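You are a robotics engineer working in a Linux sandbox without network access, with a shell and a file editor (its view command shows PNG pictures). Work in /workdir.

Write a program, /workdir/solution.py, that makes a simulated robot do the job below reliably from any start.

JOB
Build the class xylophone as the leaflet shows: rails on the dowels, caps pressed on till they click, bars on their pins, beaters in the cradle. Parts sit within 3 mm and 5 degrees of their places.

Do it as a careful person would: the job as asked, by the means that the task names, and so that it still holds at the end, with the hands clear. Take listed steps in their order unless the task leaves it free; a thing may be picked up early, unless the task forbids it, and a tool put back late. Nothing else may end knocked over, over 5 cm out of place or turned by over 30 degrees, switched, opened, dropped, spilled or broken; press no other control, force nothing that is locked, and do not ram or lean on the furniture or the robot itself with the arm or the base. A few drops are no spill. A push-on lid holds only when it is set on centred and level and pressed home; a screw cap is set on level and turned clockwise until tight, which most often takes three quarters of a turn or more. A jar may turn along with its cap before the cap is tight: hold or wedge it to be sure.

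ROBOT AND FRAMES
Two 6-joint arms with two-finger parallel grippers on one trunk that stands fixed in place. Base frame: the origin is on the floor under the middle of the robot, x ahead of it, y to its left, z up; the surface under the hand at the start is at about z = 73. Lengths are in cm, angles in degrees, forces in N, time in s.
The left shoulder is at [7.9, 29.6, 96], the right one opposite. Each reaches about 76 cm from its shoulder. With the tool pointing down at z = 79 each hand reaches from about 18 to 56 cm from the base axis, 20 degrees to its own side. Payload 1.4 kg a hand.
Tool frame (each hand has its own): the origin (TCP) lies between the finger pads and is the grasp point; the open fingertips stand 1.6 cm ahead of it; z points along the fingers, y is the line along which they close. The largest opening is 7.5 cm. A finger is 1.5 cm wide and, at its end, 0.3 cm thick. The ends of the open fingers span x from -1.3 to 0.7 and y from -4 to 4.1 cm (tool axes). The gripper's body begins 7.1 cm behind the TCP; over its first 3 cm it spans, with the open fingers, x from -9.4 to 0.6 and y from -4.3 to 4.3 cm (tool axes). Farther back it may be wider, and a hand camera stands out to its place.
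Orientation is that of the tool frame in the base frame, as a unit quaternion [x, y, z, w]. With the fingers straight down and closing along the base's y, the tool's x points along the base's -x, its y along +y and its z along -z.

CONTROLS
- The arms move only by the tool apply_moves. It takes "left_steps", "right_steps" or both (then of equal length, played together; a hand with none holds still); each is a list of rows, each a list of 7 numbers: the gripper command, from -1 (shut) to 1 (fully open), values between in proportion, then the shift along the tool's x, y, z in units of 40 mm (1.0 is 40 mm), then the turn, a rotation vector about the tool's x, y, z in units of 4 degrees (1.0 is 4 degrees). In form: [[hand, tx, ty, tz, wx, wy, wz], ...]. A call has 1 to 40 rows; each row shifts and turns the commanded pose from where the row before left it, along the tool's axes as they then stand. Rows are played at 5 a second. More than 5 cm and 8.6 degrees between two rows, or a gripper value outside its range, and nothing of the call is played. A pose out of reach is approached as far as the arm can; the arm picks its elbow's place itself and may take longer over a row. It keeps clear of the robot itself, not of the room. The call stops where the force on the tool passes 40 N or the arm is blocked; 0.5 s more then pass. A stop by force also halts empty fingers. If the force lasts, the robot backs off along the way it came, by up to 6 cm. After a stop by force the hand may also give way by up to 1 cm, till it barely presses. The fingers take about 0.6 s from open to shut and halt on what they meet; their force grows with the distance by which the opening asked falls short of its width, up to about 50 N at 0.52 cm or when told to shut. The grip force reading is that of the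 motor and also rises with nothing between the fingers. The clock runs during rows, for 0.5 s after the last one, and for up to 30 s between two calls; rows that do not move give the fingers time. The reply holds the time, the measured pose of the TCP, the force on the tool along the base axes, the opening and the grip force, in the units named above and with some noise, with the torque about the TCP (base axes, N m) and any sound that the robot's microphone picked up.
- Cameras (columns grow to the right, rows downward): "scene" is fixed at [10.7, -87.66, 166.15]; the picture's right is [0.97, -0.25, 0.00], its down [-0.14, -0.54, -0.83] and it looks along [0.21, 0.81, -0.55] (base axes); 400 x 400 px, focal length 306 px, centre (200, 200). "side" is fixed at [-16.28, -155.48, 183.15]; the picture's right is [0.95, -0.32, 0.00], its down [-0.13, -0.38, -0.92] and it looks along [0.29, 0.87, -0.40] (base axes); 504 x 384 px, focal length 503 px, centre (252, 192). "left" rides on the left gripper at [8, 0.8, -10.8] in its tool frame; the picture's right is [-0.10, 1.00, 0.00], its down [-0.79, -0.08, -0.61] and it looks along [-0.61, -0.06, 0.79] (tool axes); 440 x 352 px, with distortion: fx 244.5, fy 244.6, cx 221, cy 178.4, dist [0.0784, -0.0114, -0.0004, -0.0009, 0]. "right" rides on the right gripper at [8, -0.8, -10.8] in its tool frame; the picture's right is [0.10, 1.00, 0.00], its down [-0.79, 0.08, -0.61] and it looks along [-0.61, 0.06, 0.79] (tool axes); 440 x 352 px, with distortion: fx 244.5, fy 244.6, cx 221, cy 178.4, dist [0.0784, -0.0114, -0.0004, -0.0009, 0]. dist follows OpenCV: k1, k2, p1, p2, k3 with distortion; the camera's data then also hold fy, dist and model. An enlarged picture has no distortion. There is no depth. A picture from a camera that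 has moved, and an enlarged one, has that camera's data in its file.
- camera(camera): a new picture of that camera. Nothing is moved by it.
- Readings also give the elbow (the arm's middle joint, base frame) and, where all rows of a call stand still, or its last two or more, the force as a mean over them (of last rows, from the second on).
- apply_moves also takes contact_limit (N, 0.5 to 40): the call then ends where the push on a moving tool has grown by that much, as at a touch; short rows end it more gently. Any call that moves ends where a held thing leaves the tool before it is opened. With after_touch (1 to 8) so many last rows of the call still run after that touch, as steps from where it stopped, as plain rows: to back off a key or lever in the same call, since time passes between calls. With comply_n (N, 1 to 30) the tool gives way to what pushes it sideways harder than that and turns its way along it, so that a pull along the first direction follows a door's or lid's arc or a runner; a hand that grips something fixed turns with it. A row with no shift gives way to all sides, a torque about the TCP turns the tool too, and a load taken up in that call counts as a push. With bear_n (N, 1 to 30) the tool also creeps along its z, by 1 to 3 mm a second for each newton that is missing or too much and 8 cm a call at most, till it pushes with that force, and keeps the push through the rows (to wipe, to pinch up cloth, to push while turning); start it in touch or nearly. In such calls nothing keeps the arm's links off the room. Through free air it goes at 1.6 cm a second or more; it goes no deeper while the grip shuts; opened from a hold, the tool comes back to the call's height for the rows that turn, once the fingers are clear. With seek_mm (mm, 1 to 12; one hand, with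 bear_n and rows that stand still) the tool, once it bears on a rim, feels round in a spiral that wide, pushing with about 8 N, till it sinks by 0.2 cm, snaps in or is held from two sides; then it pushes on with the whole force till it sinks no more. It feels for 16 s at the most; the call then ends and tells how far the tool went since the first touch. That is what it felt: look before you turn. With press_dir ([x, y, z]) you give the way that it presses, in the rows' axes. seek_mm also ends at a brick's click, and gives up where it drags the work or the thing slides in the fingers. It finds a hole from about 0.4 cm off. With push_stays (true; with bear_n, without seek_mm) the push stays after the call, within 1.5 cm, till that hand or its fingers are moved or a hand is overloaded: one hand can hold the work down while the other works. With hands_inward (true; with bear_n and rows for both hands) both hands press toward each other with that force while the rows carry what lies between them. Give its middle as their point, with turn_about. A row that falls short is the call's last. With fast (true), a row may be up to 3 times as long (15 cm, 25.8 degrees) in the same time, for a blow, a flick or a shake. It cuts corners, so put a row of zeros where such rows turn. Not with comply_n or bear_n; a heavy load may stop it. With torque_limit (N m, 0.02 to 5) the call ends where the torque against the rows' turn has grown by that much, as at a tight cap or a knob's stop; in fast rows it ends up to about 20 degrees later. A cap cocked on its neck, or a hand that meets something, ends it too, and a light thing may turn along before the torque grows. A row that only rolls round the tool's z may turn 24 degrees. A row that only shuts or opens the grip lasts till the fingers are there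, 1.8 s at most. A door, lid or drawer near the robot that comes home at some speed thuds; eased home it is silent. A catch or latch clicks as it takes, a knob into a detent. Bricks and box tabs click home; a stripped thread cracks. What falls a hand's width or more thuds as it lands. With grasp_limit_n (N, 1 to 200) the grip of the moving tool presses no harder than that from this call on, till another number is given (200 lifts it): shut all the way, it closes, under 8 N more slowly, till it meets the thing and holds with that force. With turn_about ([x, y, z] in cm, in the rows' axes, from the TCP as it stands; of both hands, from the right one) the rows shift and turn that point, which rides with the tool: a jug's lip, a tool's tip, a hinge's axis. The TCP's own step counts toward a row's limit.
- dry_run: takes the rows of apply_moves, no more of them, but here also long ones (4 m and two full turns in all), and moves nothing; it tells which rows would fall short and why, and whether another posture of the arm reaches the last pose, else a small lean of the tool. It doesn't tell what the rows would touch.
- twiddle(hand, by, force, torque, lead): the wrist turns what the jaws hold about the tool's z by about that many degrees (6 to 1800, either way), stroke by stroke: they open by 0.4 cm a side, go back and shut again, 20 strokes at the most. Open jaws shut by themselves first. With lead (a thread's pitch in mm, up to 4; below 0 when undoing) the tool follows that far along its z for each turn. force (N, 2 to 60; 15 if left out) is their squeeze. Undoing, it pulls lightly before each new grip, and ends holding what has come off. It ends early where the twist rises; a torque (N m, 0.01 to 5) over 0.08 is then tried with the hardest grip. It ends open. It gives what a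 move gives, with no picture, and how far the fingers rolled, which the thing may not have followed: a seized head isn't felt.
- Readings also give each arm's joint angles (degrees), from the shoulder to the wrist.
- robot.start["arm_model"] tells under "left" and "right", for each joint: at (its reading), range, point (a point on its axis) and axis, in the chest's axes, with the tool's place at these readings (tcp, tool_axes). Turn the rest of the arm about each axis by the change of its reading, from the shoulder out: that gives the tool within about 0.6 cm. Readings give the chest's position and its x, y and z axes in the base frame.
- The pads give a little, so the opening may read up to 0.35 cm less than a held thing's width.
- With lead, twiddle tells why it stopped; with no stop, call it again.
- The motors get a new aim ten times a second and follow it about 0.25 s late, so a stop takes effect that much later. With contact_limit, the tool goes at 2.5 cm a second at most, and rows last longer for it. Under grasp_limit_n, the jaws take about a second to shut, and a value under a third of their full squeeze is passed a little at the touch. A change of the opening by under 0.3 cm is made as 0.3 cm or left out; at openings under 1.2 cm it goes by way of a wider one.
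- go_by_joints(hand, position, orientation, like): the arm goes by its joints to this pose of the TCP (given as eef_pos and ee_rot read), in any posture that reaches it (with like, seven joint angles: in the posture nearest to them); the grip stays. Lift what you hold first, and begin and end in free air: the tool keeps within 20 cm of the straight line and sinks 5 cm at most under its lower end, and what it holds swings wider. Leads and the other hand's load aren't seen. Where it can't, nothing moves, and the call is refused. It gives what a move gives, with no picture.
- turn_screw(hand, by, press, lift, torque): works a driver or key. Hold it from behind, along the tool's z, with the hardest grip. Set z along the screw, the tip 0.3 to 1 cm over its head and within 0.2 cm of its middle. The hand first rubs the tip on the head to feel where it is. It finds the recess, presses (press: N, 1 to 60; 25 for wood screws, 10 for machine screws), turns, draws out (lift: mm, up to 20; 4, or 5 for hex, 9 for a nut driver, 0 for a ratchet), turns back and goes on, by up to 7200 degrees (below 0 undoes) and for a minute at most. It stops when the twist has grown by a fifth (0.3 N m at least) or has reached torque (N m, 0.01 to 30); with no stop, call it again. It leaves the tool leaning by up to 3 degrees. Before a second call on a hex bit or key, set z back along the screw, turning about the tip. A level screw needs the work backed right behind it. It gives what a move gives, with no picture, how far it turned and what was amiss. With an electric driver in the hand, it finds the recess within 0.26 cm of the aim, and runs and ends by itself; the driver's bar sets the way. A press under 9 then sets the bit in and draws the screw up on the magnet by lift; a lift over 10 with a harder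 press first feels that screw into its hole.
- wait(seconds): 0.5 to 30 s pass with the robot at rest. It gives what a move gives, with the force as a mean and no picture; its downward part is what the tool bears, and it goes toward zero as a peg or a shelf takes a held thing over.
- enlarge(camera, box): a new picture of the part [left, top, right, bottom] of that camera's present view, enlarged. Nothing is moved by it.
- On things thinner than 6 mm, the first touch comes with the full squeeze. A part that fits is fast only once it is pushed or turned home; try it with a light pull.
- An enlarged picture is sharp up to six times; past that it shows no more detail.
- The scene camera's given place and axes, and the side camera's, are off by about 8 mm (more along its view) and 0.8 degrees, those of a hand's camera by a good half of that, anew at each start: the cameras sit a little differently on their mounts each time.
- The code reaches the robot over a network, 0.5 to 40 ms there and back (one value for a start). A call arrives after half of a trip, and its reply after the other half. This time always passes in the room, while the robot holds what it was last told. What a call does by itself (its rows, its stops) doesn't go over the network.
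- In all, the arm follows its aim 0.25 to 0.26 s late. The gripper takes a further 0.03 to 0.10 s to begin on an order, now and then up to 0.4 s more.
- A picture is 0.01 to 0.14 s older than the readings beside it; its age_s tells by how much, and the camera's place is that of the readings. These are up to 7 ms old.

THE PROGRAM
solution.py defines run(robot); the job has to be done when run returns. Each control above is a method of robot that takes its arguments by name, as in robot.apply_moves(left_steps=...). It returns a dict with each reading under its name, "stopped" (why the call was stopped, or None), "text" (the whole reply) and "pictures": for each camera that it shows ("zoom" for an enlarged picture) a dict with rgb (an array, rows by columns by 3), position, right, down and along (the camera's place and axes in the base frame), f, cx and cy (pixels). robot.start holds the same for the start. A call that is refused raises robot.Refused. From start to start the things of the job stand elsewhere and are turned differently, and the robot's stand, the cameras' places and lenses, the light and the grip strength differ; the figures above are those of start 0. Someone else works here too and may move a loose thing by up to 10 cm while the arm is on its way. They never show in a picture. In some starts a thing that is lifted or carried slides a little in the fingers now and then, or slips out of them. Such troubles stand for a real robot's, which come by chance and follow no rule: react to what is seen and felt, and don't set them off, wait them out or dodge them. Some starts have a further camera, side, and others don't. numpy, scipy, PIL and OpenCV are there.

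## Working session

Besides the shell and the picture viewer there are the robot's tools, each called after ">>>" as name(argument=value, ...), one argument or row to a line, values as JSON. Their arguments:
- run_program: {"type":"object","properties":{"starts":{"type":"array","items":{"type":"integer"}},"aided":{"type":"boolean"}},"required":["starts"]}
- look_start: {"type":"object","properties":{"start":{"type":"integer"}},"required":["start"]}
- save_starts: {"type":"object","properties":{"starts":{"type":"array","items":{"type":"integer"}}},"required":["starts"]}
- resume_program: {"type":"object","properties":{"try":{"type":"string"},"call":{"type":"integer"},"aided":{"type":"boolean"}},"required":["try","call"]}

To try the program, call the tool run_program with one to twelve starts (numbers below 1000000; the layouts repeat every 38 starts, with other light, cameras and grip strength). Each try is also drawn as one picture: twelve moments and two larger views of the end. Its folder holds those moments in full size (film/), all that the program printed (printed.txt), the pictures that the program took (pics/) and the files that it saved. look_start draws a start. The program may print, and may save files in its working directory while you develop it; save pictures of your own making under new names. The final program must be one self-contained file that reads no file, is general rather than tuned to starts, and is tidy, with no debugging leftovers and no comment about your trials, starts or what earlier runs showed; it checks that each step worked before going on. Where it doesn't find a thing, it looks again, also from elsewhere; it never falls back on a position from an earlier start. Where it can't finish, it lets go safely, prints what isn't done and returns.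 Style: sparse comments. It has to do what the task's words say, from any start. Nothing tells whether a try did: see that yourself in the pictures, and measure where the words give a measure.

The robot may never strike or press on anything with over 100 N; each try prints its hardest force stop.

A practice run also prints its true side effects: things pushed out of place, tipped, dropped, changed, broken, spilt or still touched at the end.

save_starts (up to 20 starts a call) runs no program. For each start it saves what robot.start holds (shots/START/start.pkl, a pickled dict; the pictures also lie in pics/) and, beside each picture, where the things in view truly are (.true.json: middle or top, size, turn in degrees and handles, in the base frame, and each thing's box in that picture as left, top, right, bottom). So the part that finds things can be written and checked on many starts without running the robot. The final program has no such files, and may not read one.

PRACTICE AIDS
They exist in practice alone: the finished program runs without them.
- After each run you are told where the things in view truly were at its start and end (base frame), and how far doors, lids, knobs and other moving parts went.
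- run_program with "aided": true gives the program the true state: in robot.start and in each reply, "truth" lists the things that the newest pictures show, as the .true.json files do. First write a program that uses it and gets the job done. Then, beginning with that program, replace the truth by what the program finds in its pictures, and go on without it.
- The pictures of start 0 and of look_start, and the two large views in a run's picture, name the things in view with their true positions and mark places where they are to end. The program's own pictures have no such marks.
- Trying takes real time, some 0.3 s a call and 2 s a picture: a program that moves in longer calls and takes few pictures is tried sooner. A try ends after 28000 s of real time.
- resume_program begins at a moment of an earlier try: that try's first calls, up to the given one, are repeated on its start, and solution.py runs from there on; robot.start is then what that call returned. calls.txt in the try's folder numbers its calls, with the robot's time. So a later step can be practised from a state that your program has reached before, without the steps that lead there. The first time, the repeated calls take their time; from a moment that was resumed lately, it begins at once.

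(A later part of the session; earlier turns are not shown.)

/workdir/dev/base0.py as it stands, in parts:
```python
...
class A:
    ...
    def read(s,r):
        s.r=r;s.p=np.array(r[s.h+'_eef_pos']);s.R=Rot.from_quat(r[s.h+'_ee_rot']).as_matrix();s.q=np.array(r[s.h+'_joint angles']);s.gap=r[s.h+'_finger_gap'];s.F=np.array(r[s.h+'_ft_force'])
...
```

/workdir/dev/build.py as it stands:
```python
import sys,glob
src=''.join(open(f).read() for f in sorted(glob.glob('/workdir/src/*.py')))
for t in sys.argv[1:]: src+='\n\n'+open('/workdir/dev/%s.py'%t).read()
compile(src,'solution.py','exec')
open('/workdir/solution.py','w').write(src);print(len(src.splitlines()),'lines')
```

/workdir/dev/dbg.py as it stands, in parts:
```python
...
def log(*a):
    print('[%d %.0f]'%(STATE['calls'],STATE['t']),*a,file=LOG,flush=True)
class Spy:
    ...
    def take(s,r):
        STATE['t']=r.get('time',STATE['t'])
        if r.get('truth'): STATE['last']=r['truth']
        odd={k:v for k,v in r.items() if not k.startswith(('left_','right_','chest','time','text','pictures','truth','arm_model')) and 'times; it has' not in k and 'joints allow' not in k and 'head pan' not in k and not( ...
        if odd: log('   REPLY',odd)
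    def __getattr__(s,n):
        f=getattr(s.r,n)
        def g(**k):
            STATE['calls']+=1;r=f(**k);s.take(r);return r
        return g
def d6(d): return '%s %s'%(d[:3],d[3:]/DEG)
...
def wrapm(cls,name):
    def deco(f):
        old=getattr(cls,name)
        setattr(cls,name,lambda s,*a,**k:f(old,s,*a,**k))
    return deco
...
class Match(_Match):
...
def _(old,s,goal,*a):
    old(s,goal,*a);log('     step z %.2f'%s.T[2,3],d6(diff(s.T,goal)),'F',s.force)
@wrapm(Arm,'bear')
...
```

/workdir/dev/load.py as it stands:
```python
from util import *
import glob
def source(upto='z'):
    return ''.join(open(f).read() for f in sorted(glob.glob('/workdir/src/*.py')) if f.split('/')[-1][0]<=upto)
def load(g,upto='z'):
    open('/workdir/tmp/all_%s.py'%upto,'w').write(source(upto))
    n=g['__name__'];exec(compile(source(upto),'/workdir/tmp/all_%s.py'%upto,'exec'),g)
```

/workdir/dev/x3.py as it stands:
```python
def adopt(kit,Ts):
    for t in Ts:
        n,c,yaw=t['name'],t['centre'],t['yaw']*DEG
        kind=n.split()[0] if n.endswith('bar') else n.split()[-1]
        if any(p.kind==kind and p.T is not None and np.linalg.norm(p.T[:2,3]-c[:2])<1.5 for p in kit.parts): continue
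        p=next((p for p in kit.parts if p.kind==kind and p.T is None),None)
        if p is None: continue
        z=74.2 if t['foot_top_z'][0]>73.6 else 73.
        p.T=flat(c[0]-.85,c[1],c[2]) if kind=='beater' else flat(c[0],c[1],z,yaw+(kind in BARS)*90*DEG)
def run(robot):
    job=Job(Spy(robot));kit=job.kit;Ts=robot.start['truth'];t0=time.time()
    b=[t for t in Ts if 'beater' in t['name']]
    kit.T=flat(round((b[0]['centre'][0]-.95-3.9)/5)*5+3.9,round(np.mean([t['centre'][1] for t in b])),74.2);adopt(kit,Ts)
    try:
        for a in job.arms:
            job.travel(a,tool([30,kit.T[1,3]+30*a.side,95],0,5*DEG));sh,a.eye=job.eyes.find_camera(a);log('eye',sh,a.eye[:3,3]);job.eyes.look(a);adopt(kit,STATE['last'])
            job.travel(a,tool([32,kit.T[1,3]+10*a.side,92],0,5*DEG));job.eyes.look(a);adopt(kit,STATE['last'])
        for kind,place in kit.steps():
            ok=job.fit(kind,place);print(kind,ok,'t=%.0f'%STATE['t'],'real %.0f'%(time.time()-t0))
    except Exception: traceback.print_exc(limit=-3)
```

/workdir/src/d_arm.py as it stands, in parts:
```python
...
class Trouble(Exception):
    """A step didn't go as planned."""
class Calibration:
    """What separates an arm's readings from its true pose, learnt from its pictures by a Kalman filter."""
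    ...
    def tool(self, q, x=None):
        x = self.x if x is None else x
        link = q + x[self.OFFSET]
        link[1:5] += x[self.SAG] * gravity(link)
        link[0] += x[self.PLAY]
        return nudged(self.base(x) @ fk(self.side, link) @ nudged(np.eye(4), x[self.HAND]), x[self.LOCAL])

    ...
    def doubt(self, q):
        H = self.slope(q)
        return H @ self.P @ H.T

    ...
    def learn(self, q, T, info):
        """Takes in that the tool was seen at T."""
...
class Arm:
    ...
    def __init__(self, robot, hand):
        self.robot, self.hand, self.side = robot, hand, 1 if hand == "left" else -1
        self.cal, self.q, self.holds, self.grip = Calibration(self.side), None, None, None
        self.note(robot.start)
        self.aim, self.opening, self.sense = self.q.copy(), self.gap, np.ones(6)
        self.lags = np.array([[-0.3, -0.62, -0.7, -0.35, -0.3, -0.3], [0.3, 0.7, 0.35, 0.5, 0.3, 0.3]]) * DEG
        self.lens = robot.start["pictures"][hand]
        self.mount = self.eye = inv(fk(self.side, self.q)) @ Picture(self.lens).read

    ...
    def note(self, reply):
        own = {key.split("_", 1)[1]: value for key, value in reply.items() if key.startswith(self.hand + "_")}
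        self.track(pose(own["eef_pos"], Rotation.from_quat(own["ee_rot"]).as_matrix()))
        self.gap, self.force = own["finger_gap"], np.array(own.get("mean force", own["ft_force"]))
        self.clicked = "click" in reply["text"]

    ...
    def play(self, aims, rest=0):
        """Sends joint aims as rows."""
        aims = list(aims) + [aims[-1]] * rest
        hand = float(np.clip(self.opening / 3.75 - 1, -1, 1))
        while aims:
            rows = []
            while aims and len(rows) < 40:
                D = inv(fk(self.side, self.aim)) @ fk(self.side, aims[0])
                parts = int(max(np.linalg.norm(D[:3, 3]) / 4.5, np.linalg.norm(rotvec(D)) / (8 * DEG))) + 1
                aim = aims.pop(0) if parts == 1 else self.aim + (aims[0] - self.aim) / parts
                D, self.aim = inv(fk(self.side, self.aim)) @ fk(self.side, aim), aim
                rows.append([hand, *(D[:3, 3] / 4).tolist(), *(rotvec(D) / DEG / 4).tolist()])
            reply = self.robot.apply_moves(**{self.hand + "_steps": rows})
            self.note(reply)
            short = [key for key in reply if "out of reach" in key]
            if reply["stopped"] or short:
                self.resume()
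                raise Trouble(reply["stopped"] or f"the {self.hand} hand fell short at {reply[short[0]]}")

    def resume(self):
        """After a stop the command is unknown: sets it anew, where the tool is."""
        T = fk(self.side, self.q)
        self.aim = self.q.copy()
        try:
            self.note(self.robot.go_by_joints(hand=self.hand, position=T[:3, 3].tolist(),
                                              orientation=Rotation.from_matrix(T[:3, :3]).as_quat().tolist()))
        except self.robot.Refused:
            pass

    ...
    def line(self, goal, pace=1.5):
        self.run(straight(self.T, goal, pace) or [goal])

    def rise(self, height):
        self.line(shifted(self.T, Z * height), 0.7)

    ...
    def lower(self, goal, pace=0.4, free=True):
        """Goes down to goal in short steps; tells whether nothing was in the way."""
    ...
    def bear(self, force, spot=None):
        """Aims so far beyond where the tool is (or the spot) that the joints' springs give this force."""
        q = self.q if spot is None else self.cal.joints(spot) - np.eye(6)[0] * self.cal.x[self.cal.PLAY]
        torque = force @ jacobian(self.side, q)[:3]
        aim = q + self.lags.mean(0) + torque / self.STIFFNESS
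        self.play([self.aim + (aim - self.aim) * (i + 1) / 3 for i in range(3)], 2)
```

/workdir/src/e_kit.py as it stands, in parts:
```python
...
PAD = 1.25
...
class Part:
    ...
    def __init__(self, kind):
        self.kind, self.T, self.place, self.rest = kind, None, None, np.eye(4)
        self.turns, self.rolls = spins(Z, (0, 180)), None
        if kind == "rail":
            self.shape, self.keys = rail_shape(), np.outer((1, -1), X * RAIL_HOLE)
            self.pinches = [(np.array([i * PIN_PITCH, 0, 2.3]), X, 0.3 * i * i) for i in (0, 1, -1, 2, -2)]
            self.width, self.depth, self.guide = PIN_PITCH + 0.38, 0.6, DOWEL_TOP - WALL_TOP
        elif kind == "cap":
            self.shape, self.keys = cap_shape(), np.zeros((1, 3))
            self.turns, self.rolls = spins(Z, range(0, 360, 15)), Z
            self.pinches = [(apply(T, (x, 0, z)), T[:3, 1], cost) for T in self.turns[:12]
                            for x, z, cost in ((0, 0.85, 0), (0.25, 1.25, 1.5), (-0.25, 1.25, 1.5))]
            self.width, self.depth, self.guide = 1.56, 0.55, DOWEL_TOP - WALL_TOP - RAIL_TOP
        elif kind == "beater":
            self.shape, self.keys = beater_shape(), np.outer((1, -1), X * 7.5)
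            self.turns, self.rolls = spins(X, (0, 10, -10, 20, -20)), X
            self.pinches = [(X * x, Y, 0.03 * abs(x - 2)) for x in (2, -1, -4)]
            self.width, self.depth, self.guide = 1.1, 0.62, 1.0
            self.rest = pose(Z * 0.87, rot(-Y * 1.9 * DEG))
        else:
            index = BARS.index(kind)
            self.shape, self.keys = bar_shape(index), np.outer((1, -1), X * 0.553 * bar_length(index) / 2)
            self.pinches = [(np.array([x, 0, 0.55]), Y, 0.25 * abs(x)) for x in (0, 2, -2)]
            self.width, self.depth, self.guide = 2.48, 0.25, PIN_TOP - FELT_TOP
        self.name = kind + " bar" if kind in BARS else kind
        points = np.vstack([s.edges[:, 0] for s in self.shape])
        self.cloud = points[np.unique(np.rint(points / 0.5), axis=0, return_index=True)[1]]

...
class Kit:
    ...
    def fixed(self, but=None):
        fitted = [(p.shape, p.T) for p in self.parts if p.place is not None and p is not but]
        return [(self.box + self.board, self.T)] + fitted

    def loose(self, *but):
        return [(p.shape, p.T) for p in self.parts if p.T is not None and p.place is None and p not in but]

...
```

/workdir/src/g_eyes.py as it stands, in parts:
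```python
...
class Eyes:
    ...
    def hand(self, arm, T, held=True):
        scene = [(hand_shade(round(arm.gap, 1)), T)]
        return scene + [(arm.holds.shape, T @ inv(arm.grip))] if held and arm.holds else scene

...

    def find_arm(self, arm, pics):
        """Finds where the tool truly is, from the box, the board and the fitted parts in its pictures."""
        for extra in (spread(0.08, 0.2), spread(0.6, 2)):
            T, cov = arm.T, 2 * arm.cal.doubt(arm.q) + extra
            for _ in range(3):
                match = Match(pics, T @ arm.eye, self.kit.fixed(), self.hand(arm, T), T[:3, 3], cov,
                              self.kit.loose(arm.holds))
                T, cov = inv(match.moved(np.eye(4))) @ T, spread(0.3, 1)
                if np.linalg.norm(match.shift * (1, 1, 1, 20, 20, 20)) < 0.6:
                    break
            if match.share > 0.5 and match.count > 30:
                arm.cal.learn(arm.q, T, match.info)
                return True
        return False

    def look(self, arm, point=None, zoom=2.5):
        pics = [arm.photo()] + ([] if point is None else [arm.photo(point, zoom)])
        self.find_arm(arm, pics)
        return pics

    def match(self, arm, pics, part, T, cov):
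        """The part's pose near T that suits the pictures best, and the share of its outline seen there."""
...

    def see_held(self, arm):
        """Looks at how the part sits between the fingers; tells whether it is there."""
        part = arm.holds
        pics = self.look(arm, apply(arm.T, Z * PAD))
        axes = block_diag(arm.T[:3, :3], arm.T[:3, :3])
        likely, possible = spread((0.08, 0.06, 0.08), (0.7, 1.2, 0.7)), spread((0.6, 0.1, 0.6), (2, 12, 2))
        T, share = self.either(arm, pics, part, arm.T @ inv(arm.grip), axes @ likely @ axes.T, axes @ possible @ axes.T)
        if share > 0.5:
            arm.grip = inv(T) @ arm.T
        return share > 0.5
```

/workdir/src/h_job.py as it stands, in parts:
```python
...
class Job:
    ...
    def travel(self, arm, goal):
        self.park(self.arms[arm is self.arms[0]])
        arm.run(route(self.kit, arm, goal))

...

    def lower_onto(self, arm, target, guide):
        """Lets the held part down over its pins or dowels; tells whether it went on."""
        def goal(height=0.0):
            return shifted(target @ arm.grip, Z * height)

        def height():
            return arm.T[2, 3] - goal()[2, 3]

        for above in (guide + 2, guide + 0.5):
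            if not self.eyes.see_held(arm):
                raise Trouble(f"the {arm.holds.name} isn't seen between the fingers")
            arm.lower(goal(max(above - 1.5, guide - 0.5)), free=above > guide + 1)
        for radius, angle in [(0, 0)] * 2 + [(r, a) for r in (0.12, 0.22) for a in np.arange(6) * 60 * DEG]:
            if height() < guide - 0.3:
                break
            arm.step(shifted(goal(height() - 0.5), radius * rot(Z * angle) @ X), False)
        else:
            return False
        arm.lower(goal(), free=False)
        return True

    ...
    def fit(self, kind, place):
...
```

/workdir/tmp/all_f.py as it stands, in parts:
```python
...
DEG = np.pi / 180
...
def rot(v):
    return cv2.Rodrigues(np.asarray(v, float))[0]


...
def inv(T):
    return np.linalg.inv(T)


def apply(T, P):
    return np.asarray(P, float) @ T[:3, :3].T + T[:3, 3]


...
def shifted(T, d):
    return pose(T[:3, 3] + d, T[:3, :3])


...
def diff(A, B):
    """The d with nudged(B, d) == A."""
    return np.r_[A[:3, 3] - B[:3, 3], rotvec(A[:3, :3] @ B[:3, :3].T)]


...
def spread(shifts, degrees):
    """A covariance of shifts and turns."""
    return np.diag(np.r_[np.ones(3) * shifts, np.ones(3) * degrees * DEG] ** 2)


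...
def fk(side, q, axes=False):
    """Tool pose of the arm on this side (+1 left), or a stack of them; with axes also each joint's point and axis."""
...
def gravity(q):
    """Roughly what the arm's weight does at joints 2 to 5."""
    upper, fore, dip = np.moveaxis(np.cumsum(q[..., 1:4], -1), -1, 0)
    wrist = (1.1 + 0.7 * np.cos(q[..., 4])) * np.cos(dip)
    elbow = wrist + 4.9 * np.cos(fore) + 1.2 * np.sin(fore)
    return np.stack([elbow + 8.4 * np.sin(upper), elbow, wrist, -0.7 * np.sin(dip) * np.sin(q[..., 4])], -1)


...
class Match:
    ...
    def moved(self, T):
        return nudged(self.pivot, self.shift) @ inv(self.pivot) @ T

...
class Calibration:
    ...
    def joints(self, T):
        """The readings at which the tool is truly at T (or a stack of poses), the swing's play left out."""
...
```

```bash
cd /workdir; python3 - <<'E'
import re
def sub(f,a,b,n=1):
    s=open(f).read();assert a in s,(f,a);open(f,'w').write(s.replace(a,b) if n==0 else s.replace(a,b,n))
def between(f,a,b,new):
    s=open(f).read();i=s.index(a);j=s.index(b,i) if b else len(s);open(f,'w').write(s[:i]+new+s[j:])
open('dev/ed.py','w').write('''def sub(f,a,b,n=1):
    f='/workdir/'+f;s=open(f).read();assert a in s,(f,a);open(f,'w').write(s.replace(a,b) if n==0 else s.replace(a,b,n))
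def between(f,a,b,new):
    f='/workdir/'+f;s=open(f).read();i=s.index(a);j=s.index(b,i) if b else len(s);open(f,'w').write(s[:i]+new+s[j:])
''')
sub('src/d_arm.py','self.clicked = "click" in reply["text"]','self.clicked |= any(sound in reply.get("heard", "") for sound in ("snap", "click"))')
sub('src/d_arm.py','''self.holds, self.grip = Calibration(self.side), None, None, None
''','''self.holds, self.grip = Calibration(self.side), None, None, None
        self.clicked = False
''')
sub('src/d_arm.py','''                self.resume()
                raise''','''                self.aim = self.q.copy()
                if "commanded pose is now the measured one" not in reply["text"]:
                    self.resume()
                raise''')
sub('src/d_arm.py','''        T = fk(self.side, self.q)
        self.aim = self.q.copy()
''','''        T = fk(self.side, self.q)
''')
sub('src/e_kit.py',"X, 0.3 * i * i) for i in (0, 1, -1, 2, -2)]","X, cost)\n                            for i, cost in ((0, 0.5), (1, 0.1), (-1, 0.1), (2, 0.2), (-2, 0.2))]")
between('src/g_eyes.py','    def find_arm','    def look','''    def find_arm(self, arm, pics):
        """Finds where the tool truly is, from the box, the board and the fitted parts in its pictures.

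        The farther that is from where it should be, the more edges have to speak for it.
        """
        for extra in (spread(0.08, 0.2), spread(0.6, 2)):
            T, cov = arm.T, 2 * arm.cal.doubt(arm.q) + extra
            for _ in range(3):
                match = Match(pics, T @ arm.eye, self.kit.fixed(), self.hand(arm, T), T[:3, 3], cov,
                              self.kit.loose(arm.holds))
                T, cov = inv(match.moved(np.eye(4))) @ T, spread(0.3, 1)
                if np.linalg.norm(match.shift * (1, 1, 1, 20, 20, 20)) < 0.6 or match.count < 80:
                    break
            d, prior = diff(T, arm.T), arm.cal.doubt(arm.q) + spread(0.08, 0.2)
            surprise = d @ np.linalg.solve(np.eye(6) + match.info @ prior, match.info @ d)
            if match.share > 0.5 and match.count > min(25 + 4 * surprise, 130):
                arm.cal.learn(arm.q, T, match.info)
                return True
        return False

''')
sub('src/g_eyes.py','''    def see_held(self, arm):
        """Looks at how the part sits between the fingers; tells whether it is there."""
        part = arm.holds
        pics = self.look(arm, apply(arm.T, Z * PAD))
''','''    def see_held(self, arm, target):
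        """Looks at how the part sits between the fingers, and at its target; tells whether it is held."""
        part, point = arm.holds, apply(arm.T, Z * PAD)
        if part.kind == "rail":
            point = min(apply(target, part.keys + Z * 2), key=lambda key: np.linalg.norm(key - point))
        pics = self.look(arm, point)
''')
between('src/h_job.py','    def lower_onto','    def put','''    def offset(self, arm, target):
        """How far the held part's keys are from theirs at the target."""
        return apply(arm.T @ inv(arm.grip), arm.holds.keys) - apply(target, arm.holds.keys)

    def check_hold(self, arm, target):
        if not self.eyes.see_held(arm, target):
            raise Trouble(f"the {arm.holds.name} isn't seen between the fingers")

    def sink(self, arm, target, guide):
        """Lets the held part down onto its pins or dowels and leans on it lightly; tells whether it slid over them."""
        def height():
            return self.offset(arm, target)[:, 2].mean()

        arm.lower(shifted(target @ arm.grip, Z * (guide - 0.5)), free=False)
        for force in (3, 6):
            if height() > guide - 0.4:
                arm.bear(-Z * force)
        return height() < guide - 0.4

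    def lower_onto(self, arm, target):
        """Brings the held part down over its pins or dowels, as far as it goes freely."""
        guide = arm.holds.guide
        self.check_hold(arm, target)
        for aside in [(0, 0, 0)] * 3 + [rot(Z * a * DEG) @ X * 0.15 for a in (0, 180, 90, 270)]:
            aim = shifted(target, aside)
            arm.lower(shifted(aim @ arm.grip, Z * (guide + 0.6)))
            self.check_hold(arm, target)
            if self.sink(arm, aim, guide):
                arm.lower(target @ arm.grip, free=False)
                self.check_hold(arm, target)
                miss = np.abs(self.offset(arm, target))
                if miss[:, :2].max() < 0.45 and miss[:, 2].max() < 0.8:
                    return
            arm.line(shifted(arm.T, Z * (guide + 1.5 - self.offset(arm, target)[:, 2].min())), 0.5)
        raise Trouble(f"the {arm.holds.name} doesn't go on")

    def press(self, arm):
        """Presses down harder and harder till it clicks."""
        arm.clicked = False
        try:
            for force in (10, 16, 21, 25, 29, 33, 37):
                if not arm.clicked:
                    arm.bear(-Z * force)
        except Trouble:
            pass
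        arm.bear(-Z * 0)
        return arm.clicked

''')
sub('src/h_job.py','''            for _ in range(3):
                if self.lower_onto(arm, target, guide):
                    break
                arm.rise(2)
            else:
                raise Trouble(f"the {part.name} doesn't go on")
            if part.kind == "cap":
                self.press(arm, target)
''','''            self.lower_onto(arm, target)
            if part.kind == "cap":
                self.press(arm)
''')
sub('src/h_job.py','self.eyes.see_held(arm)\n','self.check_hold(arm, target)\n')
sub('dev/dbg.py',"""    old(s,goal,*a);log('     step z %.2f'%s.T[2,3],d6(diff(s.T,goal)),'F',s.force)""","""    q=s.q;old(s,goal,*a);log('     step z %.2f'%s.T[2,3],d6(diff(s.T,goal)),'F',s.force.round(0),'| aim',(s.aim-q)/DEG,'went',(s.q-q)/DEG)""")
sub('dev/dbg.py',"""        f=getattr(s.r,n)
        def g(**k):
            STATE['calls']+=1;r=f(**k);s.take(r);return r""","""        f=getattr(s.r,n)
        def g(**k):
            STATE['calls']+=1;r=f(**k);s.take(r);return r""")
sub('dev/dbg.py',"def adopt(","""@wrapm(Arm,'play')
def _(old,s,aims,*a):
    q=s.q;aims=list(aims)
    try: old(s,aims,*a)
    finally: JL.write(' '.join('%.5f'%v for v in np.r_[STATE['calls'],s.side,len(aims),s.holds is not None,q,aims[-1],s.q,s.force])+'\\n');JL.flush()
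JL=open('joints.txt','w')
def adopt(""")
sub('dev/x3.py',"            ok=job.fit(kind,place);","            adopt(kit,STATE['last']);ok=job.fit(kind,place);")
sub('dev/dbg.py',"        if r.get('truth'): STATE['last']=r['truth']","        if r.get('truth'):\n            STATE['last']=r['truth']\n            if STATE['calls']<16: SAVE.extend(r['truth'])")
sub('dev/x3.py',"adopt(kit,STATE['last']);ok=job","ok=job")
sub('dev/x3.py',"job.eyes.look(a);adopt(kit,STATE['last'])\n        for","job.eyes.look(a);adopt(kit,STATE['last'])\n            job.travel(a,tool([28,kit.T[1,3]+28*a.side,88],0,-10*DEG));job.eyes.look(a);adopt(kit,STATE['last'])\n        for")
E
python3 dev/build.py dbg x3
```

```text
1239 linesTraceback (most recent call last):
  File "<stdin>", line 126, in <module>
  File "<stdin>", line 3, in sub
AssertionError: ('dev/dbg.py', 'def adopt(')
```

```bash
cd /workdir; cat >> dev/dbg.py <<'E'
JL=open('joints.txt','w')
@wrapm(Arm,'play')
def _(old,s,aims,*a):
    q=s.q;aims=list(aims)
    try: old(s,aims,*a)
    finally: JL.write(' '.join('%.5f'%v for v in np.r_[STATE['calls'],s.side,len(aims),s.holds is not None,q,aims[-1],s.q,s.force])+'\n');JL.flush()
E
cd dev; python3 - <<'E'
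from ed import *
sub('dev/x3.py',"job.eyes.look(a);adopt(kit,STATE['last'])\n        for","job.eyes.look(a);adopt(kit,STATE['last'])\n            job.travel(a,tool([28,kit.T[1,3]+28*a.side,90],0,-10*DEG));job.eyes.look(a);adopt(kit,STATE['last'])\n        for")
E
cd ..; python3 dev/build.py dbg x3
```

```text
1246 lines
```

>>> run_program(
  starts=[44,47],
  aided=true,
)

```text
start 44: the program ran to its end; ended at 251 s after 250 calls; force stops 0; side effects: none; picture: runs/017_start44/film.png
truly, at the start (base frame, cm): pinned felt rail middle [25.3, 4.0, 75.7], turned -90.0 degrees; pinned felt rail middle [29.3, 4.0, 75.7], turned -90.0 degrees; red note bar middle [46.7, -21.6, 74.7], turned -90.0 degrees; orange note bar middle [46.7, 34.5, 74.7], turned -90.0 degrees; yellow note bar middle [46.7, -31.4, 74.7], turned -90.0 degrees; green note bar middle [46.7, 24.7, 74.7], turned -90.0 degrees; teal note bar middle [46.7, -16.7, 74.7], turned -90.0 degrees; blue note bar middle [46.7, 39.4, 74.7], turned -90.0 degrees; purple note bar middle [46.7, -26.5, 74.7], turned -90.0 degrees; pink note bar middle [46.7, 29.6, 74.7], turned -90.0 degrees; xylophone beater middle [44.9, 44.2, 76.1], turned 91.0 degrees; xylophone beater middle [44.8, -36.2, 76.1], turned 91.0 degrees; black dowel cap middle [24.0, 29.8, 75.0], turned 171.0 degrees; black dowel cap middle [29.7, 26.1, 75.0], turned 5.0 degrees; black dowel cap middle [23.4, -16.3, 75.0], turned 7.0 degrees; black dowel cap middle [33.6, -30.4, 75.0], turned 11.0 degrees
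truly, at the end (base frame, cm): pinned felt rail middle [44.2, 4.0, 79.7], turned -87.0 degrees; pinned felt rail middle [52.2, 4.0, 79.7], turned -94.0 degrees; red note bar middle [46.7, -21.6, 74.7], turned -90.0 degrees; orange note bar middle [46.7, 34.5, 74.7], turned -90.0 degrees; yellow note bar middle [46.7, -31.4, 74.7], turned -90.0 degrees; green note bar middle [46.7, 24.7, 74.7], turned -90.0 degrees; teal note bar middle [46.7, -16.7, 74.7], turned -90.0 degrees; blue note bar middle [46.7, 39.4, 74.7], turned -90.0 degrees; purple note bar middle [46.7, -26.5, 74.7], turned -90.0 degrees; pink note bar middle [46.7, 29.6, 74.7], turned -90.0 degrees; xylophone beater middle [44.9, 44.2, 76.1], turned 91.0 degrees; xylophone beater middle [44.8, -36.2, 76.1], turned 91.0 degrees; black dowel cap middle [24.0, 29.8, 75.0], turned 171.0 degrees; black dowel cap middle [53.1, 19.7, 80.2], turned -1.0 degrees; black dowel cap middle [23.4, -16.3, 75.0], turned 7.0 degrees; xylophone work board middle [39.6, 4.0, 74.8], turned -90.0 degrees
rail True t=75 real 66
rail True t=102 real 94
cap True t=179 real 182
cap True t=231 real 230
Traceback (most recent call last):
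  File "solution.py", line 1179, in <lambda>
    setattr(cls,name,lambda s,*a,**k:f(old,s,*a,**k))
                                     ~^^^^^^^^^^^^^^
  File "solution.py", line 1214, in _
    T=part.T@m.grip;log('PICK',part.kind,m.arm.hand,'at',part.T[:3,3],'pitch %.0f yaw %.0f cost %.1f open %.1f'%(np.arcsin(-T[2,0])/DEG,np.arctan2(-T[0,1],T[1,1])/DEG,m.cost,m.opening),'to',m.target[:3,3]);return old(s,part,m)
                                                                                                                                                                                                                     ~~~^^^^^^^^^^
  File "solution.py", line 1054, in pick
    raise Trouble(f"the fingers don't get down around the {part.name}")
<run_path>.Trouble: the fingers don't get down around the cap

start 47: the program ran to its end; ended at 303 s after 295 calls; force stops 0; side effects: none; picture: runs/017_start47/film.png
truly, at the start (base frame, cm): pinned felt rail middle [30.3, -6.0, 75.7], turned -90.0 degrees; pinned felt rail middle [34.3, -6.0, 75.7], turned -90.0 degrees; red note bar middle [51.7, -31.6, 74.7], turned -90.0 degrees; orange note bar middle [51.7, 24.5, 74.7], turned -90.0 degrees; yellow note bar middle [51.7, -41.4, 74.7], turned -90.0 degrees; green note bar middle [51.7, 14.7, 74.7], turned -90.0 degrees; teal note bar middle [51.7, -26.7, 74.7], turned -90.0 degrees; blue note bar middle [51.7, 29.4, 74.7], turned -90.0 degrees; purple note bar middle [51.7, -36.5, 74.7], turned -90.0 degrees; pink note bar middle [51.7, 19.6, 74.7], turned -90.0 degrees; xylophone beater middle [49.9, 34.2, 76.1], turned 91.0 degrees; xylophone beater middle [49.8, -46.2, 76.1], turned 91.0 degrees; black dowel cap middle [41.6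, 29.9, 75.0], turned -52.0 degrees; black dowel cap middle [42.4, 20.0, 75.0], turned -72.0 degrees; black dowel cap middle [40.4, -34.6, 75.0], turned -43.0 degrees; black dowel cap middle [35.0, -41.8, 75.0], turned 180.0 degrees
truly, at the end (base frame, cm): pinned felt rail middle [49.0, -6.1, 79.7], turned -87.0 degrees; pinned felt rail middle [57.0, -6.1, 79.7], turned -94.0 degrees; red note bar middle [53.1, 5.2, 80.2], turned -90.0 degrees; orange note bar middle [51.7, 24.5, 74.7], turned -90.0 degrees; yellow note bar middle [51.7, -41.4, 74.7], turned -90.0 degrees; green note bar middle [51.7, 14.7, 74.7], turned -90.0 degrees; teal note bar middle [51.7, -26.7, 74.7], turned -90.0 degrees; blue note bar middle [51.7, 29.4, 74.7], turned -90.0 degrees; purple note bar middle [51.7, -36.5, 74.7], turned -90.0 degrees; pink note bar middle [51.7, 19.6, 74.7], turned -90.0 degrees; xylophone beater middle [49.9, 34.2, 76.1], turned 91.0 degrees; xylophone beater middle [49.8, -46.2, 76.1], turned 91.0 degrees; black dowel cap middle [48.1, 9.7, 80.2], turned 0.0 degrees; black dowel cap middle [58.1, 9.6, 80.2], turned -135.0 degrees; black dowel cap middle [56.1, -21.7, 80.2], turned 0.0 degrees; black dowel cap middle [50.0, -21.7, 80.2], turned -1.0 degrees
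rail True t=49 real 41
rail True t=78 real 72
cap True t=123 real 124
cap True t=167 real 169
cap True t=213 real 218
cap True t=260 real 270
red True t=289 real 301
Traceback (most recent call last):
  File "solution.py", line 1179, in <lambda>
    setattr(cls,name,lambda s,*a,**k:f(old,s,*a,**k))
                                     ~^^^^^^^^^^^^^^
  File "solution.py", line 1214, in _
    T=part.T@m.grip;log('PICK',part.kind,m.arm.hand,'at',part.T[:3,3],'pitch %.0f yaw %.0f cost %.1f open %.1f'%(np.arcsin(-T[2,0])/DEG,np.arctan2(-T[0,1],T[1,1])/DEG,m.cost,m.opening),'to',m.target[:3,3]);return old(s,part,m)
                                                                                                                                                                                                                     ~~~^^^^^^^^^^
  File "solution.py", line 1054, in pick
    raise Trouble(f"the fingers don't get down around the {part.name}")
<run_path>.Trouble: the fingers don't get down around the orange bar
```

```bash
cd /workdir; awk '/PUT cap/{c++} c==1' runs/017_start44/log.txt | cut -c1-200 | head -62; echo; tail -9 runs/017_start44/log.txt | cut -c1-200; echo;  tail -9 runs/017_start47/log.txt | cut -c1-200
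```

```text
[124 118] PUT cap [ 9.23 15.7   5.15] True
[127 123]   reg l OK 0.75/516 [ 0.1  -0.04 -0.05] [-0.07 -0.04 -0.03] sd [0.02 0.02 0.02]
[127 123]   see held cap 1.00/36 [-0.01  0.05 -0.05] [-0.03  0.01 -0.  ] box [ 9.33 15.5   8.35] truth-est [-0.02 -0.1  -0.05] yaw -1/-0.4 tilt 0
[128 124]      step z 84.44 [ 0.13 -0.06  0.29] [ 0.26 -0.26 -0.06] F [ 4. -1.  1.] | aim [-0.09  0.99 -0.26  0.1  -0.67 -0.48] went [ 0.11  0.39 -0.47  0.27 -0.5  -0.29]
[129 125]      step z 84.16 [ 0.08 -0.05  0.4 ] [ 0.35  0.24 -0.06] F [-3.  1.  0.] | aim [-0.09  1.19 -0.26  0.1   0.02 -0.  ] went [ 0.04  0.63 -0.53  0.42  0.03  0.  ]
[130 126]      step z 83.79 [ 0.13 -0.03  0.42] [0.49 0.42 0.05] F [-6.  2. -1.] | aim [-0.09  1.37 -0.84  0.1   0.02 -0.  ] went [-0.11  0.58 -0.23 -0.15 -0.1  -0.1 ]
[131 127]      step z 83.54 [ 0.07 -0.04  0.56] [ 0.52  0.83 -0.03] F [-5.  1. -0.] | aim [-0.09  1.13 -0.26  0.1   0.02 -0.  ] went [ 0.05  0.44 -0.25  0.22  0.08  0.08]
[133 127]   reg l OK 0.76/526 [-0.02 -0.02  0.  ] [-0.01 -0.01 -0.03] sd [0.02 0.02 0.02]
[133 127]   see held cap 0.97/36 [ 0.   -0.01 -0.01] [-0.17 -0.03  0.  ] box [ 9.26 15.69  7.31] truth-est [ 0.03  0.01 -0.01] yaw -1/-0.2 tilt 1
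[134 128]      step z 83.45 [ 0.05 -0.07  0.35] [ 0.33  0.78 -0.11] F [-9.  1. -1.] | aim [-0.09  0.7  -0.26  0.1   0.02 -0.28] went [ 0.03  0.15 -0.17  0.08  0.15 -0.06]
[135 128]      step z 83.28 [ 0.19 -0.08  0.58] [0.35 0.64 0.  ] F [-12.   2.  -1.] | aim [-0.09  1.27 -0.88  0.1  -0.27 -0.  ] went [ 0.06  0.34 -0.24 -0.25 -0.06 -0.11]
[136 129]      step z 83.12 [ 0.19 -0.06  0.83] [0.49 0.82 0.04] F [-6.  1.  1.] | aim [-0.09  1.35 -0.26  0.1   0.02 -0.  ] went [-0.05  0.34 -0.26  0.13 -0.09 -0.03]
[137 130]      step z 82.53 [ 0.24 -0.09  0.63] [-0.01 -0.79 -0.06] F [ 9. -2.  2.] | aim [-0.09 -2.24  6.03 -5.67  0.02 -0.  ] went [-0.13 -1.87  4.85 -4.69  0.1   0.08]
[138 131]      bear [-0. -0. -3.] [53.27 19.85 82.48] F [-2.3   0.74  2.17] gap 1.5 
[139 133]      bear [-0. -0. -6.] [53.25 19.86 82.41] F [-1.31  0.08  5.09] gap 1.5 
[141 135]      step z 83.65 [-0.   -0.06  0.24] [ 0.13 -0.04 -0.06] F [-8.  2. -0.] | aim [-0.09  0.97 -0.26  0.76  0.02 -0.  ] went [0.19 0.17 0.12 0.29 0.15 0.06]
[142 136]      step z 83.40 [ 0.21 -0.09  0.41] [ 0.2   0.05 -0.1 ] F [-8.  2. -1.] | aim [-0.09  1.41 -1.03  0.1  -0.28 -0.  ] went [ 0.04  0.94 -1.17  0.34 -0.04  0.05]
[144 136]   reg l OK 0.75/496 [-0.   -0.01 -0.02] [-0.01 -0.02  0.01] sd [0.02 0.02 0.02]
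[144 136]   see held cap 0.97/36 [-0.01 -0.    0.01] [ 0.06 -0.01 -0.  ] box [ 9.45 15.64  7.14] truth-est [ 0.05 -0.03 -0.04] yaw -1/-0.2 tilt 1
[145 137]      step z 83.19 [-0.11 -0.03  0.22] [ 0.45  0.84 -0.13] F [-10.   2.  -2.] | aim [-0.09  0.82 -0.26  0.82  0.02 -0.3 ] went [-0.06  0.14  0.06  0.64  0.14 -0.04]
[146 138]      step z 83.18 [ 0.13 -0.09  0.57] [ 0.41  0.6  -0.16] F [-5.  1. -0.] | aim [-0.09  1.29 -1.22  0.1  -0.28 -0.  ] went [ 0.04  0.46 -0.84  0.13 -0.01  0.03]
[147 138]      step z 83.01 [ 0.08 -0.03  0.76] [ 0.61  0.88 -0.06] F [ 2. -0. -0.] | aim [-0.09  1.18 -0.26  0.1  -0.25 -0.  ] went [ 0.04  0.31 -0.17  0.18 -0.14 -0.09]
[148 139]      step z 82.52 [ 0.25 -0.05  0.63] [ 0.22 -0.94  0.01] F [ 9. -2.  2.] | aim [-0.09 -1.98  5.29 -5.27  0.02 -0.  ] went [-0.12 -1.76  4.39 -4.55 -0.07 -0.07]
[149 140]      bear [-0. -0. -3.] [53.27 19.9  82.45] F [-1.95  0.51  2.01] gap 1.5 
[150 142]      bear [-0. -0. -6.] [53.24 19.9  82.41] F [ 2.93 -0.79  5.27] gap 1.5 
[152 144]      step z 83.90 [-0.02  0.01  0.47] [ 0.48  0.13 -0.07] F [-8.  2.  0.] | aim [-0.09  0.96 -0.26  0.74  0.02 -0.  ] went [ 0.04 -0.06  0.05  0.53  0.04  0.06]
[153 145]      step z 83.42 [ 0.24 -0.04  0.43] [ 0.62  0.31 -0.04] F [ 4. -0.  1.] | aim [-0.09  1.75 -1.25  0.1   0.02 -0.  ] went [-0.06  1.34 -1.39  0.26 -0.09 -0.04]
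[155 145]   reg l OK 0.73/483 [ 0.   -0.01 -0.05] [ 0.03  0.03 -0.03] sd [0.02 0.02 0.02]
[155 145]   see held cap 1.00/35 [-0.    0.    0.01] [ 0.09 -0.01 -0.  ] box [ 9.43 15.7   7.15] truth-est [ 0.07  0.01 -0.05] yaw -1/-0.1 tilt 2
[156 146]      step z 83.34 [ 0.19 -0.06  0.37] [0.72 0.5  0.06] F [ 1. -0.  1.] | aim [-0.09  0.77 -0.26  0.79  0.43 -0.27] went [-0.04  0.13 -0.26  0.23  0.11 -0.18]
[157 147]      step z 83.24 [ 0.19 -0.04  0.63] [ 0.79  0.58 -0.03] F [-4.  1.  1.] | aim [-0.09  1.24 -0.26  0.1   0.15 -0.  ] went [ 0.    0.16 -0.07  0.02 -0.05  0.1 ]
[158 148]      bear [-0. -0. -3.] [53.14 19.91 82.91] F [ 2.23 -0.23  0.93] gap 1.5 
[159 150]      bear [-0. -0. -6.] [52.98 19.97 82.25] F [-0.57 -0.12  2.09] gap 1.5 
[161 152]      step z 83.16 [ 0.17 -0.08 -0.17] [ 0.45 -0.02 -0.14] F [ 8. -2. -0.] | aim [ 0.09 -2.81  5.04 -5.26 -0.25 -0.  ] went [-0.   -1.16  3.34 -4.18 -0.01  0.11]
[162 153]      step z 83.04 [ 0.16 -0.05  0.06] [ 0.47 -0.17 -0.06] F [ 4. -1.  2.] | aim [ 0.09 -1.5   2.17 -1.85 -0.27 -0.27] went [ 0.01 -0.2   0.65 -0.6  -0.07 -0.07]
[164 153]   reg l OK 0.74/478 [-0.03 -0.04 -0.04] [ 0.01  0.04 -0.02] sd [0.02 0.02 0.02]
[164 153]   see held cap 0.97/34 [0. 0. 0.] [ 0.03 -0.01 -0.  ] box [ 9.51 15.69  6.79] truth-est [-0.01 -0.08  0.01] yaw -1/-0.1 tilt 1
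[165 154]      step z 82.73 [ 0.18 -0.09  0.12] [ 0.36 -0.31  0.09] F [ 3. -1.  1.] | aim [ 0.09 -0.47  1.53 -1.59 -0.02 -0.3 ] went [-0.06 -0.02  0.6  -0.86  0.15 -0.22]
[166 154]      step z 82.45 [ 0.18 -0.1   0.21] [ 0.3  -0.41  0.  ] F [ 4. -1.  1.] | aim [ 0.09 -0.47  1.79 -1.7  -0.02  0.37] went [ 0.   -0.01  0.66 -0.75  0.04  0.08]
[167 155]      step z 82.43 [ 0.2  -0.1   0.55] [ 0.3  -0.41 -0.03] F [ 6. -2.  3.] | aim [ 0.09 -0.47  1.98 -1.94 -0.3   0.11] went [ 0.03  0.06 -0.06  0.01  0.    0.03]
[168 156]      bear [-0. -0. -3.] [53.39 19.85 82.39] F [-8.56  2.08  0.41] gap 1.5 
[169 158]      bear [-0. -0. -6.] [53.38 19.86 82.34] F [-0.72 -0.03  4.83] gap 1.5 
[171 160]      step z 83.81 [0.02 0.03 0.1 ] [0.04 0.75 0.11] F [-2.  0. -0.] | aim [ 0.09 -1.53  2.21  0.02  0.95 -0.43] went [-0.14 -0.57  1.67 -0.14  0.55 -0.35]
[172 161]      step z 83.82 [ 0.03 -0.01  0.47] [-0.12  0.72 -0.08] F [ 4. -1.  1.] | aim [ 0.09 -0.47  0.18  0.02  0.44  0.  ] went [ 0.03 -0.03  0.02 -0.04  0.16  0.18]
[173 162]      step z 82.93 [ 0.12 -0.01 -0.05] [-0.27 -0.02  0.02] F [ 5. -0. -1.] | aim [ 0.09 -1.71  3.89 -4.09  0.15  0.  ] went [-0.06 -0.4   2.78 -3.16 -0.05 -0.11]
[175 162]   reg l OK 0.76/524 [-0.01  0.   -0.05] [ 0.03  0.03 -0.04] sd [0.02 0.02 0.02]
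[175 162]   see held cap 1.00/35 [ 0. -0. -0.] [-0.03 -0.02  0.  ] box [ 9.17 15.72  6.64] truth-est [ 0.03 -0.02 -0.04] yaw -1/-0.1 tilt 1
[176 163]      step z 82.51 [ 0.01 -0.07 -0.  ] [-0.52  0.04 -0.04] F [-2.  0. -1.] | aim [ 0.09 -0.54  1.45 -1.53  0.47  0.  ] went [ 0.07 -0.04  0.8  -0.77  0.38 -0.06]
[177 163]      step z 82.26 [ 0.16 -0.01  0.06] [-0.36 -0.51 -0.07] F [ 6. -2.  2.] | aim [ 0.09 -0.54  1.44 -1.67 -0.42  0.  ] went [-0.01 -0.1   0.78 -1.17 -0.29  0.06]
[178 164]      step z 82.14 [ 0.11 -0.    0.26] [-0.36 -0.51 -0.07] F [ 7. -2.  0.] | aim [ 0.09 -0.54  1.54 -1.47 -0.    0.  ] went [-0.   -0.08  0.44 -0.35 -0.   -0.  ]
[179 166]      bear [-0. -0. -3.] [52.93 19.96 81.83] F [-4.32  0.72  0.57] gap 1.5 
[180 166]      step z 81.58 [-0.06  0.    0.25] [-0.32 -0.27  0.  ] F [-2.  1.  1.] | aim [ 0.09  1.15  0.26 -1.63 -0.    0.  ] went [-0.01  0.42 -0.21 -0.21 -0.   -0.01]
[182 166]   reg l OK 0.79/509 [-0.01  0.    0.06] [-0.02 -0.05 -0.01] sd [0.02 0.02 0.02]
[182 166]   see held cap 0.97/35 [-0.    0.01  0.  ] [ 0.08 -0.01  0.  ] box [ 9.21 15.7   5.41] truth-est [-0.01 -0.01 -0.01] yaw -1/-0.1 tilt 1
[183 168]      bear [ -0.  -0. -10.] [52.94 19.89 81.44] F [-3.94  0.73  8.41] gap 1.5 
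[184 170]      bear [ -0.  -0. -16.] [52.9  19.91 81.32] F [-0.52 -0.27 14.08] gap 1.5 
[185 171]      bear [ -0.  -0. -21.] [52.88 19.9  81.21] F [-1.83  0.01 19.27] gap 1.5 
[186 173]      bear [ -0.  -0. -25.] [52.85 19.91 81.16] F [-3.52  0.77 23.2 ] gap 1.5 
[187 174]    REPLY {'heard': 'snap'}
[187 174]      bear [ -0.  -0. -29.] [52.64 19.97 80.82] F [-3.54  0.59 26.31] gap 1.5 CLICK
[188 176]      bear [-0. -0. -0.] [52.98 19.9  81.46] F [-4.43  0.63  0.98] gap 1.5 CLICK
[189 177]   fingers 1.96 -> 1.99

[239 231] PICK cap left at [ 23.4 -16.3  74.2] pitch 5 yaw -68 cost 0.3 open 3.1 to [43.15 19.7  79.35]
[240 233]   fingers 3.06 -> 3.10
[244 245]   reg l OK 0.67/64 [-0.12  0.04  0.13] [ 0.03 -0.08 -0.06] sd [0.03 0.04 0.06]
[244 245]   see lying cap 1.00/62 [-0.21  0.06  0.05] [0.12 0.04 0.  ] box [-20.71 -20.24   0.05] truth-est [ 0.21 -0.06 -0.05] yaw 7/7.0 tilt 0
[246 248]      step z 77.28 [-0.09  0.26 -0.34] [ 0.3   0.45 -0.11] F [-5. 13. -0.] | aim [ 0.09  0.8   0.96 -0.41  0.15 -0.32] went [ 0.    0.26  1.16 -0.34  0.06 -0.06]
[247 249]      step z 77.31 [ 0.07 -0.09  0.05] [-0.51  0.04 -0.25] F [-2.  3. -0.] | aim [ 0.09 -0.05  0.18 -1.55  0.15 -0.03] went [-0.04 -0.02 -0.12 -0.78 -0.09  0.12]
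[248 250]      step z 77.21 [ 0.04 -0.1   0.3 ] [-0.61  0.1  -0.11] F [ 0. -2.  2.] | aim [ 0.09  0.89  0.18 -0.38  0.15 -0.46] went [-0.05 -0.06  0.35 -0.36  0.08 -0.15]
[249 250]      step z 76.72 [ 0.07 -0.2   0.17] [-0.55  0.2  -0.15] F [-1.  2.  1.] | aim [ 0.09  1.28  0.18 -1.16  0.15 -0.28] went [ 0.04  0.94 -0.74 -0.11  0.07  0.03]
[250 251]      step z 76.50 [ 0.05 -0.12  0.3 ] [-0.54  0.21 -0.08] F [-2.  7.  2.] | aim [ 0.09  1.07  0.18 -0.43  0.15 -0.36] went [-0.   -0.2   0.9  -0.7  -0.   -0.06]

[285 289]   see lying red 0.93/304 [-0.04  0.05  0.18] [0.07 0.18 0.27] box [ 4.2  11.25  5.6 ] truth-est [ 0.   -0.05 -0.15] yaw -90/0.3 tilt 0
[285 289] PICK orange left at [51.7 24.5 74.2] pitch 20 yaw -0 cost 1.0 open 4.0 to [53.14  2.   79.62]
[286 291]   fingers 3.98 -> 4.00
[290 298]   reg l OK 0.80/115 [0.08 0.05 0.06] [ 0.03 -0.15  0.05] sd [0.04 0.03 0.02]
[290 298]   see lying orange 1.00/300 [-0.06  0.07  0.02] [-0.03  0.14 -0.05] box [ 2.74 30.57  0.02] truth-est [ 0.06 -0.07 -0.07] yaw -90/-0.0 tilt 0
[292 301]      step z 77.21 [-0.14  0.03 -0.17] [-0.02  0.69  0.06] F [-4.  0.  1.] | aim [ 0.09  1.27 -0.13 -0.57  0.45  0.1 ] went [-0.01  0.8  -0.11  0.01  0.09 -0.04]
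[293 302]      step z 76.86 [-0.12  0.03 -0.13] [-0.    0.69  0.04] F [-3.  0.  1.] | aim [ 0.09  0.95 -0.13 -0.98  0.06  0.1 ] went [-0.09  0.46  0.09 -0.55 -0.01  0.03]
[294 303]      step z 76.60 [-0.07  0.02 -0.01] [-0.02  0.7   0.11] F [-7.  2.  2.] | aim [ 0.09  0.93 -0.13 -1.01  0.06  0.1 ] went [ 0.04  0.42 -0.09 -0.33 -0.01 -0.08]
[295 303]      step z 76.53 [0.34 0.03 0.3 ] [ 0.02 -0.56  0.17] F [ 3. -0.  2.] | aim [ 0.09  0.14  1.31 -2.39  0.06  0.1 ] went [-0.17  0.    0.45 -1.71 -0.21  0.01]
```

```bash
cd /workdir; cat > dev/plot.py <<'E'
import numpy as np,cv2
def scatter(x,y,c=None,xr=None,yr=None,title='',W=440,H=330,lines=()):
    im=np.full((H,W,3),255,np.uint8);xr=xr or (x.min(),x.max()+1e-9);yr=yr or (y.min(),y.max()+1e-9)
    U=lambda a:int((a-xr[0])/(xr[1]-xr[0])*(W-1));V=lambda a:int((yr[1]-a)/(yr[1]-yr[0])*(H-1))
    def ticks(r):
        s=10**np.floor(np.log10((r[1]-r[0])/4));s*=(5 if (r[1]-r[0])/s>20 else 2 if (r[1]-r[0])/s>9 else 1);return np.arange(np.ceil(r[0]/s),r[1]/s)*s
    for t in ticks(xr): cv2.line(im,(U(t),0),(U(t),H),(120,)*3 if abs(t)<1e-9 else (225,)*3);cv2.putText(im,'%g'%round(t,5),(U(t),H-3),0,.35,(0,0,0))
    for t in ticks(yr): cv2.line(im,(0,V(t)),(W,V(t)),(120,)*3 if abs(t)<1e-9 else (225,)*3);cv2.putText(im,'%g'%round(t,5),(0,V(t)),0,.35,(0,0,0))
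    c=np.zeros(len(x)) if c is None else np.clip(c,0,1)
    col=cv2.applyColorMap((c*255).astype(np.uint8)[:,None],cv2.COLORMAP_JET)[:,0]
    for a,b,k in zip(x,y,col): cv2.circle(im,(U(np.clip(a,*xr)),V(np.clip(b,*yr))),2,tuple(int(v) for v in k),-1)
    cv2.putText(im,title,(40,14),0,.45,(0,0,0));cv2.rectangle(im,(0,0),(W-1,H-1),(0,0,0));return im
def sheet(ims,cols,f='/workdir/tmp/m.png'):
    while len(ims)%cols: ims.append(np.zeros_like(ims[0]))
    cv2.imwrite(f,np.vstack([np.hstack(ims[i:i+cols]) for i in range(0,len(ims),cols)]))
E
cat > dev/t26.py <<'E'
from load import *
from plot import *
load(globals(),'a')
ims=[]
for run in sys.argv[1:]:
    D=np.loadtxt('/workdir/runs/%s/joints.txt'%run)
    for side in (1,-1):
        d=D[(D[:,1]==side)&(np.abs(D[:,24])<4.5)];q0,aim,q1=d[:,4:10],d[:,10:16],d[:,16:22]
        g=gravity(q1)
        for j in (1,2,3):
            ims.append(scatter((q1-q0)[:,j]/DEG,(aim-q1)[:,j]/DEG,(g[:,0]-6)/8,(-2,2),(-1.5,1.5),'%s side %d j%d: left-over vs went; colour load j2'%(run[4:],side,j+1),W=560,H=290))
sheet(ims,3)
E
python3 dev/t26.py 017_start44 017_start47
```

```text
(no output)
```

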